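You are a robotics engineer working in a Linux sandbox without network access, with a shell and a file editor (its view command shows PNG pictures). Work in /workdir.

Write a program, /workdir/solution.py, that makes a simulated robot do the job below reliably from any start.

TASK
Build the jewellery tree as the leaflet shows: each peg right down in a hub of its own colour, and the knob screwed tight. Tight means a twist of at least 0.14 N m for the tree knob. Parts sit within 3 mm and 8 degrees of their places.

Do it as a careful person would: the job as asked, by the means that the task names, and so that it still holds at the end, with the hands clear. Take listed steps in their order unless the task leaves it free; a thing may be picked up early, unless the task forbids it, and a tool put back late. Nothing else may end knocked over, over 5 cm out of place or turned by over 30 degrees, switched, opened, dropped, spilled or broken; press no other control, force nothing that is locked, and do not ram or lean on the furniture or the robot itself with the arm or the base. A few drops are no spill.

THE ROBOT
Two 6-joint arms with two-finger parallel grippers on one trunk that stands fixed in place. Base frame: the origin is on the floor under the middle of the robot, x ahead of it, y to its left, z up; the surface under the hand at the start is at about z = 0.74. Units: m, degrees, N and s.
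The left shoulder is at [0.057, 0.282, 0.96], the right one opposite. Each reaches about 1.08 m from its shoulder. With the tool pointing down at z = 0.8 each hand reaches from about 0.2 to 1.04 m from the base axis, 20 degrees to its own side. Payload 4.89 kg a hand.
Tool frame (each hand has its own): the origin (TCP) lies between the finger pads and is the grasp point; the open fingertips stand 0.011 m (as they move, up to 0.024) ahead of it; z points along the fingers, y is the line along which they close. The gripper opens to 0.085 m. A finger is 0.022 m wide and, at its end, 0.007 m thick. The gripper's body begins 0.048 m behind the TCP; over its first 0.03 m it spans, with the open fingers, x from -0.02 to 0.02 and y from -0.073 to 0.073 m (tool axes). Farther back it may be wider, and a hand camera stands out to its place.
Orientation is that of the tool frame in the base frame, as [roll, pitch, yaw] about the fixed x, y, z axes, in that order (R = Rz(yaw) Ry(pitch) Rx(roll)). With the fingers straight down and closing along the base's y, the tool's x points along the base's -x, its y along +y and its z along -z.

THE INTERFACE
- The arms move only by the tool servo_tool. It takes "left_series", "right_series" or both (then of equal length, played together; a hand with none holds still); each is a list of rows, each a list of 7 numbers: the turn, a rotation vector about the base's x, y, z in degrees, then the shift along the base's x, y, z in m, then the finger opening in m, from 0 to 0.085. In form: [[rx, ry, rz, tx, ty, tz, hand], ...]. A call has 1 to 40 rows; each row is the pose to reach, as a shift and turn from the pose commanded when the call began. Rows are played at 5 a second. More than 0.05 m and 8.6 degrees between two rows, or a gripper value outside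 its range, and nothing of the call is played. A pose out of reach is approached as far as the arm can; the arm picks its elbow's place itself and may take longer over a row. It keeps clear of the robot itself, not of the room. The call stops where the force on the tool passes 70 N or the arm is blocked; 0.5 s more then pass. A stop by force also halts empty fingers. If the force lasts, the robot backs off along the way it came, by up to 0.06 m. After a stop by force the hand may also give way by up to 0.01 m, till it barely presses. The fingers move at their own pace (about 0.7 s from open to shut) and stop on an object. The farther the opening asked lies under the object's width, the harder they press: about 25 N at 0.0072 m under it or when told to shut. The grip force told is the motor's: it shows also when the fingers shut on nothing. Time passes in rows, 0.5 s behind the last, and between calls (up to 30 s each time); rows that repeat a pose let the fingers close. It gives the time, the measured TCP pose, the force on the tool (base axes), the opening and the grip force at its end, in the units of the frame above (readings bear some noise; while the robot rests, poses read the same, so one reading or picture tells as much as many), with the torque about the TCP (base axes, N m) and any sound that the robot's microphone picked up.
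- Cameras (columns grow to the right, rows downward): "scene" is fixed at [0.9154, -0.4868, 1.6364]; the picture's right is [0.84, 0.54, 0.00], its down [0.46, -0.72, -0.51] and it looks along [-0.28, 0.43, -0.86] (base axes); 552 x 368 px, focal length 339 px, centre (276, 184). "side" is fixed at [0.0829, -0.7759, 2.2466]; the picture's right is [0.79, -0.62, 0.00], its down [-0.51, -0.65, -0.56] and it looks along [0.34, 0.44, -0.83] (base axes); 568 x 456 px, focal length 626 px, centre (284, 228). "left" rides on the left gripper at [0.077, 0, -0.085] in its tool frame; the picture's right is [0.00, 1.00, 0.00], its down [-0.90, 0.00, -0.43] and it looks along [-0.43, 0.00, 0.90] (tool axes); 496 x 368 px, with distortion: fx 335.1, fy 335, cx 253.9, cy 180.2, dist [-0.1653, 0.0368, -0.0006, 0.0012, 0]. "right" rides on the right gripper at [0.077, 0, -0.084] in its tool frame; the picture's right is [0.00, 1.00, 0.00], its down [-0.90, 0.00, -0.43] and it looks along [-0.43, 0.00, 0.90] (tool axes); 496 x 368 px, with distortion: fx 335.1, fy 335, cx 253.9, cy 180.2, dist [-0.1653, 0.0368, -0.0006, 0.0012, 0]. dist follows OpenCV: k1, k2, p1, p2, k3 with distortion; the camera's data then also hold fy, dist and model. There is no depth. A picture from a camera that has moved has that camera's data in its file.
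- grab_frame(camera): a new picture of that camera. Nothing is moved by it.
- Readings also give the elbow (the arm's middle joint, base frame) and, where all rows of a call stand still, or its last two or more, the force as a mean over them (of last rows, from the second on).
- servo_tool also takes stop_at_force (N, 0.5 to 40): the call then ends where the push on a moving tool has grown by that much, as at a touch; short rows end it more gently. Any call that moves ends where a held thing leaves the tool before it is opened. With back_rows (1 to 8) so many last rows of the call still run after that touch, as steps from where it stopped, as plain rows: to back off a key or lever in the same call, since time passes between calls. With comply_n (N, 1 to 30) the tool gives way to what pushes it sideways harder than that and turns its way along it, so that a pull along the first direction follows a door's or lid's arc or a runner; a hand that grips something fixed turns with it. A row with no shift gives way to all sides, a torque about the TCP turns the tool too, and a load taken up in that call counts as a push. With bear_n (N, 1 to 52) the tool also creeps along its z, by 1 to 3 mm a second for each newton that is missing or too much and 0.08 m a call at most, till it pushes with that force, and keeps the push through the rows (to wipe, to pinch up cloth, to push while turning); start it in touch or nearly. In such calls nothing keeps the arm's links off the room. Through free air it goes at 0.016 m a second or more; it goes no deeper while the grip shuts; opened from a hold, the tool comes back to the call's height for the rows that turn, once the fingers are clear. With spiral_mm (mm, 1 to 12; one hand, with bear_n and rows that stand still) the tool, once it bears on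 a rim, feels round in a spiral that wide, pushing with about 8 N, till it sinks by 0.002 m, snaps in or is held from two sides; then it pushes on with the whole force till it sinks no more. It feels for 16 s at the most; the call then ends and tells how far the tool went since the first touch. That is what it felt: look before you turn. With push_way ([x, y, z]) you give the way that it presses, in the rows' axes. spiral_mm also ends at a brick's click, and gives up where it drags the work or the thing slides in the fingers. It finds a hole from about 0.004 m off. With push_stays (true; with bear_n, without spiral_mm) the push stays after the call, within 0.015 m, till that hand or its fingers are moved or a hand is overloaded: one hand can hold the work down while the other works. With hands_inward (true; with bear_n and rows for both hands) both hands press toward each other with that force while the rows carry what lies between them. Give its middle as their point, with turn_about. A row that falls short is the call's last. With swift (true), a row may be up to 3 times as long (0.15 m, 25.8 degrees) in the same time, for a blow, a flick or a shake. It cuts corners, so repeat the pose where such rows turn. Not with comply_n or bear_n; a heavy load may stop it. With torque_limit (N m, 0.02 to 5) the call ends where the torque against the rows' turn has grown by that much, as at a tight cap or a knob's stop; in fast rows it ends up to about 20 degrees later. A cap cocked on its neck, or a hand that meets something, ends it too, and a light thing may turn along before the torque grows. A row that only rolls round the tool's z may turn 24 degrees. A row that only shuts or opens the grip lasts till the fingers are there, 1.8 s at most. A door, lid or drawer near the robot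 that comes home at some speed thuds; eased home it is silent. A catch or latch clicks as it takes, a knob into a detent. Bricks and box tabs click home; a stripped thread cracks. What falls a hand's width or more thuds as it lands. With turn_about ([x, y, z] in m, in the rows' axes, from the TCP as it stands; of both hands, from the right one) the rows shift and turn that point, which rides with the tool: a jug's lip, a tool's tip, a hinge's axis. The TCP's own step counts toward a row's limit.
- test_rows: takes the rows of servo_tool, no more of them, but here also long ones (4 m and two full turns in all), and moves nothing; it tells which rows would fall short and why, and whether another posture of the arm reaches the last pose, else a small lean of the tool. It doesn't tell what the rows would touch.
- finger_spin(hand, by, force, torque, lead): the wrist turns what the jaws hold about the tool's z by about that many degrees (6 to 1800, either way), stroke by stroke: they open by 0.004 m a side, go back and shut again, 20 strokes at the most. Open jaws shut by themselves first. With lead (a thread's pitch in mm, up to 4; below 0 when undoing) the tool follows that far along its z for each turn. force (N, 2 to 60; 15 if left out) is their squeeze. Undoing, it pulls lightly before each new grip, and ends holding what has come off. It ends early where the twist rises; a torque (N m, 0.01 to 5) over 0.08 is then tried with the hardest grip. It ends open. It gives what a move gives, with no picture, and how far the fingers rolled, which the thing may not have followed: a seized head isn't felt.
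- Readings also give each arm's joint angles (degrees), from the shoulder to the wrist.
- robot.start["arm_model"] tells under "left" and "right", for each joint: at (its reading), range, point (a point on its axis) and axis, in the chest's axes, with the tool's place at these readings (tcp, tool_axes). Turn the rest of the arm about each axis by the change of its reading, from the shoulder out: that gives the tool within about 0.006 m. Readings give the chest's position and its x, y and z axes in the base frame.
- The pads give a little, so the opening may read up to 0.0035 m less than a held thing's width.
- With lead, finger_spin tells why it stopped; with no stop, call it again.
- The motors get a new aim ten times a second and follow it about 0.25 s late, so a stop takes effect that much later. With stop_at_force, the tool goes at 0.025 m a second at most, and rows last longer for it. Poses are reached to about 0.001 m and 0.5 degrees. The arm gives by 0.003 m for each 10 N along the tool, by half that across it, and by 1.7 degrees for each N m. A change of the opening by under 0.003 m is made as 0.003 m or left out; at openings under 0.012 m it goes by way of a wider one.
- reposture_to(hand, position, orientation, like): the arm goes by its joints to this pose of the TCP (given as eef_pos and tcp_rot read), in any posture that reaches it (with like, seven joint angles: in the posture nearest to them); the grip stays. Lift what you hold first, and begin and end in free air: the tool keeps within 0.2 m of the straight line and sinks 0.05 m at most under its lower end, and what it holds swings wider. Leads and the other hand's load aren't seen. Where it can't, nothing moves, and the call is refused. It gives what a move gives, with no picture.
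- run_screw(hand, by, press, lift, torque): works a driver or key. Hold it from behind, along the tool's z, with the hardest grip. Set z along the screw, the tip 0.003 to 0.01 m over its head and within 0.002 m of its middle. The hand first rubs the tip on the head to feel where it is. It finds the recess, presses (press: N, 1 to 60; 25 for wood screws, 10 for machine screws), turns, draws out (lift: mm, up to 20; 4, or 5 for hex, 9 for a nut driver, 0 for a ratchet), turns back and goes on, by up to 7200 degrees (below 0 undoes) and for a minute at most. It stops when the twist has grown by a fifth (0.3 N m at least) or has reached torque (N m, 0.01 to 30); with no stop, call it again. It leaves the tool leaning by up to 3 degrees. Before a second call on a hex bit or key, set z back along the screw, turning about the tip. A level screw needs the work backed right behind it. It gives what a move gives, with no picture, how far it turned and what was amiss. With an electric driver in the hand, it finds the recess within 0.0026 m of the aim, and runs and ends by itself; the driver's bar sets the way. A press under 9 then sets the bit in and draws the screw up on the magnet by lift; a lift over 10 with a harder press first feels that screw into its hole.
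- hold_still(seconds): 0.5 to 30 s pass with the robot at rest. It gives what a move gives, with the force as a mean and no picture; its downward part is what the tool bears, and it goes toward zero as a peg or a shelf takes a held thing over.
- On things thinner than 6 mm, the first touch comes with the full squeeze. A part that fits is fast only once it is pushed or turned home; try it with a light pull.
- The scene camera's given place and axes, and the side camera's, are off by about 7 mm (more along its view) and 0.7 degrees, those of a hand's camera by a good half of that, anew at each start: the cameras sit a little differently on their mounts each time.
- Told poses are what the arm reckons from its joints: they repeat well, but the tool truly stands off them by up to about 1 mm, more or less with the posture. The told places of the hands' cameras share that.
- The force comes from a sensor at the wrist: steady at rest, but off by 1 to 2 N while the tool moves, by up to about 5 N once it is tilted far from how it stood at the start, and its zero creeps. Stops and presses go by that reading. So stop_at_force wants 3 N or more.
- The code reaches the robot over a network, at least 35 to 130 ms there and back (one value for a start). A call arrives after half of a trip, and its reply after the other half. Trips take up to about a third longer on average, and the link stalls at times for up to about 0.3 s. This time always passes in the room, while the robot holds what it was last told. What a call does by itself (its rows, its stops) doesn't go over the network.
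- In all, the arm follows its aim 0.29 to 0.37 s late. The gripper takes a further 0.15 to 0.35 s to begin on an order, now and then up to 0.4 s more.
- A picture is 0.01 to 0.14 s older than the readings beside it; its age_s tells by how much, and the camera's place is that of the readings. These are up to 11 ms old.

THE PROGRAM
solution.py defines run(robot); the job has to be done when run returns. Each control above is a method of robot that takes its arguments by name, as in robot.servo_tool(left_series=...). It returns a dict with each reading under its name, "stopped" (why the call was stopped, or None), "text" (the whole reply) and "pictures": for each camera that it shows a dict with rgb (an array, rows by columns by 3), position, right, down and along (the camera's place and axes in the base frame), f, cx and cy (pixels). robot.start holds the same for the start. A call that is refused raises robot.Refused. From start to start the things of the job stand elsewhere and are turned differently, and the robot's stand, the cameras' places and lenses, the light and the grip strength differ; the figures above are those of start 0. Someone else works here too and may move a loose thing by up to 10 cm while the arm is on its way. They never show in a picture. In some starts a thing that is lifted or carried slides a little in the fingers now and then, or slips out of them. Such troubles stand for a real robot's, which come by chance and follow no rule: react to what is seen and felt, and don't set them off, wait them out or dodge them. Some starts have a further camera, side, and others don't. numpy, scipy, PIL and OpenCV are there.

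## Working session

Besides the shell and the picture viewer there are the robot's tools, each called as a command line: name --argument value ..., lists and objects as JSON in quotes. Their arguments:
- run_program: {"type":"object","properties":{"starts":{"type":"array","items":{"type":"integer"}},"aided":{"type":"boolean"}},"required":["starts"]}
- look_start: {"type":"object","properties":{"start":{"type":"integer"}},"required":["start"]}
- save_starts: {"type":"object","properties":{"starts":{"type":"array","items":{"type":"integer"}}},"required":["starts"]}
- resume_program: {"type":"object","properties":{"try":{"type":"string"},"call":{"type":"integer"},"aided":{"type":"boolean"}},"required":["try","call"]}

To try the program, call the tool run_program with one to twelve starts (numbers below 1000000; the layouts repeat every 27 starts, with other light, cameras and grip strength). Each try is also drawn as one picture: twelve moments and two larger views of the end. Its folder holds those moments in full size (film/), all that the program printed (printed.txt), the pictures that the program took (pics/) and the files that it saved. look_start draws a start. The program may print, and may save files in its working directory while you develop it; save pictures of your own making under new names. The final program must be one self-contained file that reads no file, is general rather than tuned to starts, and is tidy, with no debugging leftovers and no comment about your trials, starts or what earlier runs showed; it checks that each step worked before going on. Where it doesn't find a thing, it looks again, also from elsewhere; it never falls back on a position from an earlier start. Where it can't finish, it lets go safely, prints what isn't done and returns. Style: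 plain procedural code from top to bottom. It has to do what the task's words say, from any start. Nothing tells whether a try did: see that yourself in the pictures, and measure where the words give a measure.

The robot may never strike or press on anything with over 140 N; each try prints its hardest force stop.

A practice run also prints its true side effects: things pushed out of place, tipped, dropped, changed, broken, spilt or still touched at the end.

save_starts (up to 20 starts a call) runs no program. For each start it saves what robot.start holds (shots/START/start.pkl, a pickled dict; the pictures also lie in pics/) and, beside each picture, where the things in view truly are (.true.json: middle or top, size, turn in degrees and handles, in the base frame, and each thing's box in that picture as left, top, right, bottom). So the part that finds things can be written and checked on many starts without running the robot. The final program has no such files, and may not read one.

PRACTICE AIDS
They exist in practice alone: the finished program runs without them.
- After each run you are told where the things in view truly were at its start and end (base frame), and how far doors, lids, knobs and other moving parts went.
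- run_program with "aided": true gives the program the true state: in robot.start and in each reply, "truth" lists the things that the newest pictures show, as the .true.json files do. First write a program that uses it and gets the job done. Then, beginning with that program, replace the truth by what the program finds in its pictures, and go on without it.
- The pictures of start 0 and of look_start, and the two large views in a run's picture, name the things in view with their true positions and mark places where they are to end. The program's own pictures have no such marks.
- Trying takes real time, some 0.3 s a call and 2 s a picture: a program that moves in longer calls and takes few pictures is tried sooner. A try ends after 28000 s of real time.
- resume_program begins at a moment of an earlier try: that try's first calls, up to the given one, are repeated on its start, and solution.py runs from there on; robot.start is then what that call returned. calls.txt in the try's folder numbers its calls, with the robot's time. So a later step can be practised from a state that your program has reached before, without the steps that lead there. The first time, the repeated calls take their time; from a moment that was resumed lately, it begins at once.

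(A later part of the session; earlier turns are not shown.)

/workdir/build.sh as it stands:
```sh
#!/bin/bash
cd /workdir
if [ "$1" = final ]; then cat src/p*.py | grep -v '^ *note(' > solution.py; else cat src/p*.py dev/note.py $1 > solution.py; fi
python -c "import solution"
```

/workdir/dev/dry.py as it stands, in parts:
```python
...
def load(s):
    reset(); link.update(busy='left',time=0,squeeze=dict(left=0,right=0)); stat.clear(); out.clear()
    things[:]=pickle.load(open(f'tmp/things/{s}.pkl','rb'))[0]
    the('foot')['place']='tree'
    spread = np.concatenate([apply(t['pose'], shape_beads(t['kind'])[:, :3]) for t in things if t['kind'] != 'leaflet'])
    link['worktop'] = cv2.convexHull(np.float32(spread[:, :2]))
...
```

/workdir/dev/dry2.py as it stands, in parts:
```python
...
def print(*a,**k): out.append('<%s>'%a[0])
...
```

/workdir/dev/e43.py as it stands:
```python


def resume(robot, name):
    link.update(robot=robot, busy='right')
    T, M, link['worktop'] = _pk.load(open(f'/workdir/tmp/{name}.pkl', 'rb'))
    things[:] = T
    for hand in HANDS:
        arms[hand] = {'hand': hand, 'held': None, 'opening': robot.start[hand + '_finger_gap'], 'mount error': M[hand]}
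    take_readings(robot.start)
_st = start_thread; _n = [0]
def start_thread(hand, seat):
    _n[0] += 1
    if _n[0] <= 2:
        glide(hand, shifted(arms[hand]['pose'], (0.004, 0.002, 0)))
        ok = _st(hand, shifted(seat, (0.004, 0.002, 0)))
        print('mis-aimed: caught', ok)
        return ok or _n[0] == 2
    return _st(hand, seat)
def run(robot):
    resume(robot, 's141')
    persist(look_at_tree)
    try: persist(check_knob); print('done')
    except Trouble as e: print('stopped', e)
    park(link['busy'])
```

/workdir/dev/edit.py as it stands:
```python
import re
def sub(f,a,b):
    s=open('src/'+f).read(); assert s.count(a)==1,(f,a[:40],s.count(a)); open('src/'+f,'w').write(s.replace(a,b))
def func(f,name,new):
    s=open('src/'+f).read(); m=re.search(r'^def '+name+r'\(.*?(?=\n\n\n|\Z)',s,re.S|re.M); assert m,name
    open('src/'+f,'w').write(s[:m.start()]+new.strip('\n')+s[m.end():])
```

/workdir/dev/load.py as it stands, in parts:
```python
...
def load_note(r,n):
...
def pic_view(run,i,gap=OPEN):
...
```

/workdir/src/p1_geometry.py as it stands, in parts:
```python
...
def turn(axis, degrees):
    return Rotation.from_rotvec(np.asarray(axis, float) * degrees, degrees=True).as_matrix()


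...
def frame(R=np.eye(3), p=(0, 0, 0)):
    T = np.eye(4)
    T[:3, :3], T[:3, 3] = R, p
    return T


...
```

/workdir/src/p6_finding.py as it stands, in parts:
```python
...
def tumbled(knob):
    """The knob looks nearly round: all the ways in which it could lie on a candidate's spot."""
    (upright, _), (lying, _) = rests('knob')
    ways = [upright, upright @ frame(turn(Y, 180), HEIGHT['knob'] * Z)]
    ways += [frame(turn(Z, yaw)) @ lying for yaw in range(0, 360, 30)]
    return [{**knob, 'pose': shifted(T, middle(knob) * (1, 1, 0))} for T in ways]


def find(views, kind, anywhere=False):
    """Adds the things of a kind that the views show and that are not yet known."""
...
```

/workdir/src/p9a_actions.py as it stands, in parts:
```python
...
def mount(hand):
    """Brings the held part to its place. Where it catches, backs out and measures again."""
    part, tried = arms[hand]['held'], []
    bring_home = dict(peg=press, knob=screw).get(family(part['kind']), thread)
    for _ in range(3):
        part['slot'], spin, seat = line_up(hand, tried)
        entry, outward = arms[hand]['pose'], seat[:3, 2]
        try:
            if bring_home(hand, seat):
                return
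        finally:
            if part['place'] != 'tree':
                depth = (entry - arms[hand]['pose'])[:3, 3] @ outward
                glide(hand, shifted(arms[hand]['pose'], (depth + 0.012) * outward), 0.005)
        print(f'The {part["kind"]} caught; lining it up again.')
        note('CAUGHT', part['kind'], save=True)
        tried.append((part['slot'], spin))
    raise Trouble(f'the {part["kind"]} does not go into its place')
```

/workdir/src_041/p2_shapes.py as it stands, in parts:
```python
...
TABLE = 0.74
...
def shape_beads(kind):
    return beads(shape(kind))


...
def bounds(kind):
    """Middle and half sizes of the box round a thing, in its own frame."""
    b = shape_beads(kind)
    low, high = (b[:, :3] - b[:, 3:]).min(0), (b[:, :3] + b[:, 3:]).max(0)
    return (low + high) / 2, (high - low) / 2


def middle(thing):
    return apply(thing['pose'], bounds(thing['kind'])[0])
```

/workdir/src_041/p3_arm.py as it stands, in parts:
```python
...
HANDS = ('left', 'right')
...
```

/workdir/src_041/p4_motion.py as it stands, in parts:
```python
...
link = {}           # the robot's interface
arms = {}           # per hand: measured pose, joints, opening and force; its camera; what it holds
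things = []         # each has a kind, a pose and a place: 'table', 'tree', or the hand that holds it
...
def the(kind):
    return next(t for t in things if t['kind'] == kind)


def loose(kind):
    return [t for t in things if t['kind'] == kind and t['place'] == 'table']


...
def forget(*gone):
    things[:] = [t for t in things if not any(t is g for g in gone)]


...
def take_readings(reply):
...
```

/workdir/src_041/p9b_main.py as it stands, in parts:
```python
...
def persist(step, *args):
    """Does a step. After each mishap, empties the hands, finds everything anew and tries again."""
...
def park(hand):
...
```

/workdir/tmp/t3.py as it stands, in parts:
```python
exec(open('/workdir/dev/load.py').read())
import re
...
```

View /workdir/tmp/a.png

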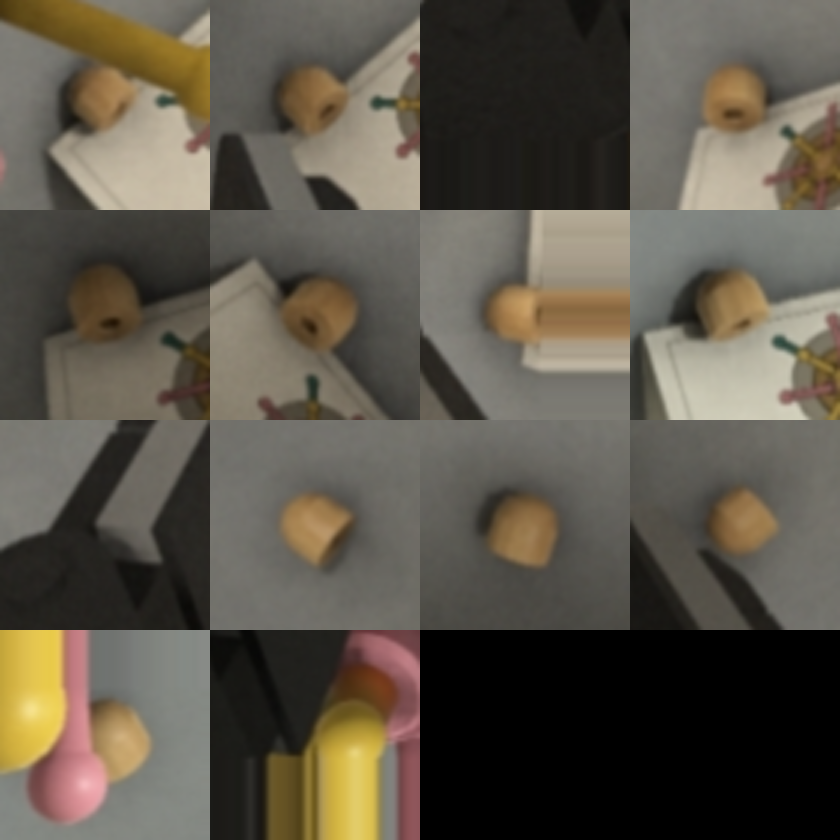

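```bash
cd /workdir && cat > /tmp/ed.py <<'EOF'
exec(open('dev/edit.py').read())
func('p6_finding.py', 'tumbled', '''def tumbled(knob):
    """The knob looks nearly round: all the ways in which it could lie on a candidate's spot."""
    b, centre = shape_beads('knob'), bounds('knob')[0]
    turns = [turn(Z, yaw) @ turn(Y, tilt) for tilt in (90, 125, 155) for yaw in range(0, 360, 30)]
    return [{**knob, 'pose': frame(R, (*(middle(knob) - R @ centre)[:2], TABLE - (b[:, :3] @ R[2] - b[:, 3]).min()))}
            for R in turns + [np.eye(3), turn(Y, 180)]]
''')
EOF
python /tmp/ed.py; cat > /tmp/v.py <<'EOF'
exec(open('/workdir/dev/load.py').read())
def rep(tag,views):
    t0=time.time(); find(views,'knob',anywhere=True)
    if not loose('knob'): print('none'); return
    k=the('knob'); print(tag,k['pose'][:3,2],middle(k),'%.2f'%k['score'],'propped' in k,'%.0fs'%(time.time()-t0)); forget(k)
for grp in ([1437, 1439, 1441, 1443, 1445, 1448, 1450, 1452, 1454, 1456],[1508, 1510, 1512, 1514, 1516, 1518, 1520, 1523, 1525, 1528, 1530, 1532],[1543, 1545, 1547, 1549, 1551, 1554, 1556, 1558, 1560, 1562],[1872, 1874, 1876, 1878, 1880, 1883, 1885, 1887, 1889, 1891]):
    load_note('043',25); forget(the('knob'))
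    rep(grp[0],[pic_view('034_start141',i) for i in grp])
for n in (17,26,53):
    views,_=load_note('043',n); forget(the('knob')); rep(n,views)
EOF
python /tmp/v.py
```

```text
1437 [-0.089  0.023  0.996] [0.69  0.209 0.755] 0.92 True 9s
1508 [-0.3   -0.298 -0.906] [0.957 0.066 0.753] 0.78 False 21s
1543 [-0.27  -0.325 -0.906] [0.957 0.066 0.753] 0.83 False 16s
1872 [-0.643 -0.766  0.   ] [0.863 0.101 0.754] 0.70 False 13s
17 [0.253 0.967 0.001] [ 0.583 -0.353  0.753] 0.91 False 10s
26 [0.222 0.975 0.   ] [ 0.583 -0.352  0.753] 0.84 False 7s
53 [-0.079  0.997  0.   ] [ 0.583 -0.353  0.753] 0.87 False 6s
```

```bash
cd /workdir && ./build.sh dev/e43.py && grep -c "def tumbled" solution.py
```

```text
1
```

resume_program --try "034_start141" --call 649

```text
start 141: the program ran to its end; ended at 2576 s after 558 calls; force stops 0; side effects: tree knob on the floor; picture: runs/044_start141/film.png
truly, at the start (base frame, m): marble tree foot middle [0.719, -0.024, 0.874], turned 88.0 degrees; ring dish middle [0.569, 0.038, 0.752], turned 110.0 degrees; brass spacer middle [0.765, -0.167, 0.758], turned -94.0 degrees; teal tree peg middle [0.575, 0.413, 0.759], turned -62.0 degrees; teal tree peg middle [0.596, 0.373, 0.759], turned -62.0 degrees; teal tree peg middle [0.614, 0.338, 0.759], turned -62.0 degrees; teal tree peg middle [0.634, 0.299, 0.759], turned -62.0 degrees; teal tree hub middle [0.66, -0.202, 0.757], turned -135.0 degrees; brass spacer middle [0.761, 0.127, 0.758], turned 33.0 degrees; pink tree peg middle [0.764, 0.395, 0.759], turned -92.0 degrees; pink tree peg middle [0.763, 0.353, 0.759], turned -92.0 degrees; pink tree peg middle [0.761, 0.309, 0.759], turned -92.0 degrees; pink tree peg middle [0.76, 0.267, 0.759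], turned -92.0 degrees; pink tree hub middle [0.851, -0.236, 0.757], turned -101.0 degrees; brass spacer middle [0.533, -0.084, 0.758], turned -5.0 degrees; yellow tree peg middle [0.635, -0.304, 0.759], turned -86.0 degrees
truly, at the end (base frame, m): marble tree foot middle [0.719, -0.024, 0.874], turned 89.0 degrees; ring dish middle [0.719, -0.023, 0.774], turned 19.0 degrees; brass spacer middle [0.719, -0.024, 0.944], turned -37.0 degrees; teal tree peg middle [0.758, -0.066, 0.866], turned -118.0 degrees; teal tree peg middle [0.677, -0.062, 0.867], turned 151.0 degrees; teal tree peg middle [0.68, 0.018, 0.867], turned 10.0 degrees; teal tree peg middle [0.761, 0.015, 0.867], turned -63.0 degrees; teal tree hub middle [0.719, -0.024, 0.839], turned -93.0 degrees; brass spacer middle [0.719, -0.023, 0.804], turned -53.0 degrees; pink tree peg middle [0.769, -0.025, 0.93], turned -100.0 degrees; pink tree peg middle [0.718, -0.074, 0.931], turned -174.0 degrees; pink tree peg middle [0.669, -0.023, 0.931], turned 109.0 degrees; pink tree peg middle [0.719, 0.025, 0.931], turned 19.0 degrees; pink tree hub middle [0.719, -0.024, 0.909], turned -91.0 degrees; brass spacer middle [0.719, -0.024, 0.874], turned -93.0 degrees; yellow tree peg middle [0.749, 0.005, 0.994], turned -37.0 degrees
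mis-aimed: caught False
The knob caught; lining it up again.
mis-aimed: caught False
Mishap: the knob is gone from between the fingers.
Mishap: no knob is in sight.
Mishap: no knob is in sight.
Mishap: no knob is in sight.
Mishap: no knob is in sight.
Mishap: no knob is in sight.
Mishap: no knob is in sight.
Mishap: no knob is in sight.
stopped too many mishaps in one step
```

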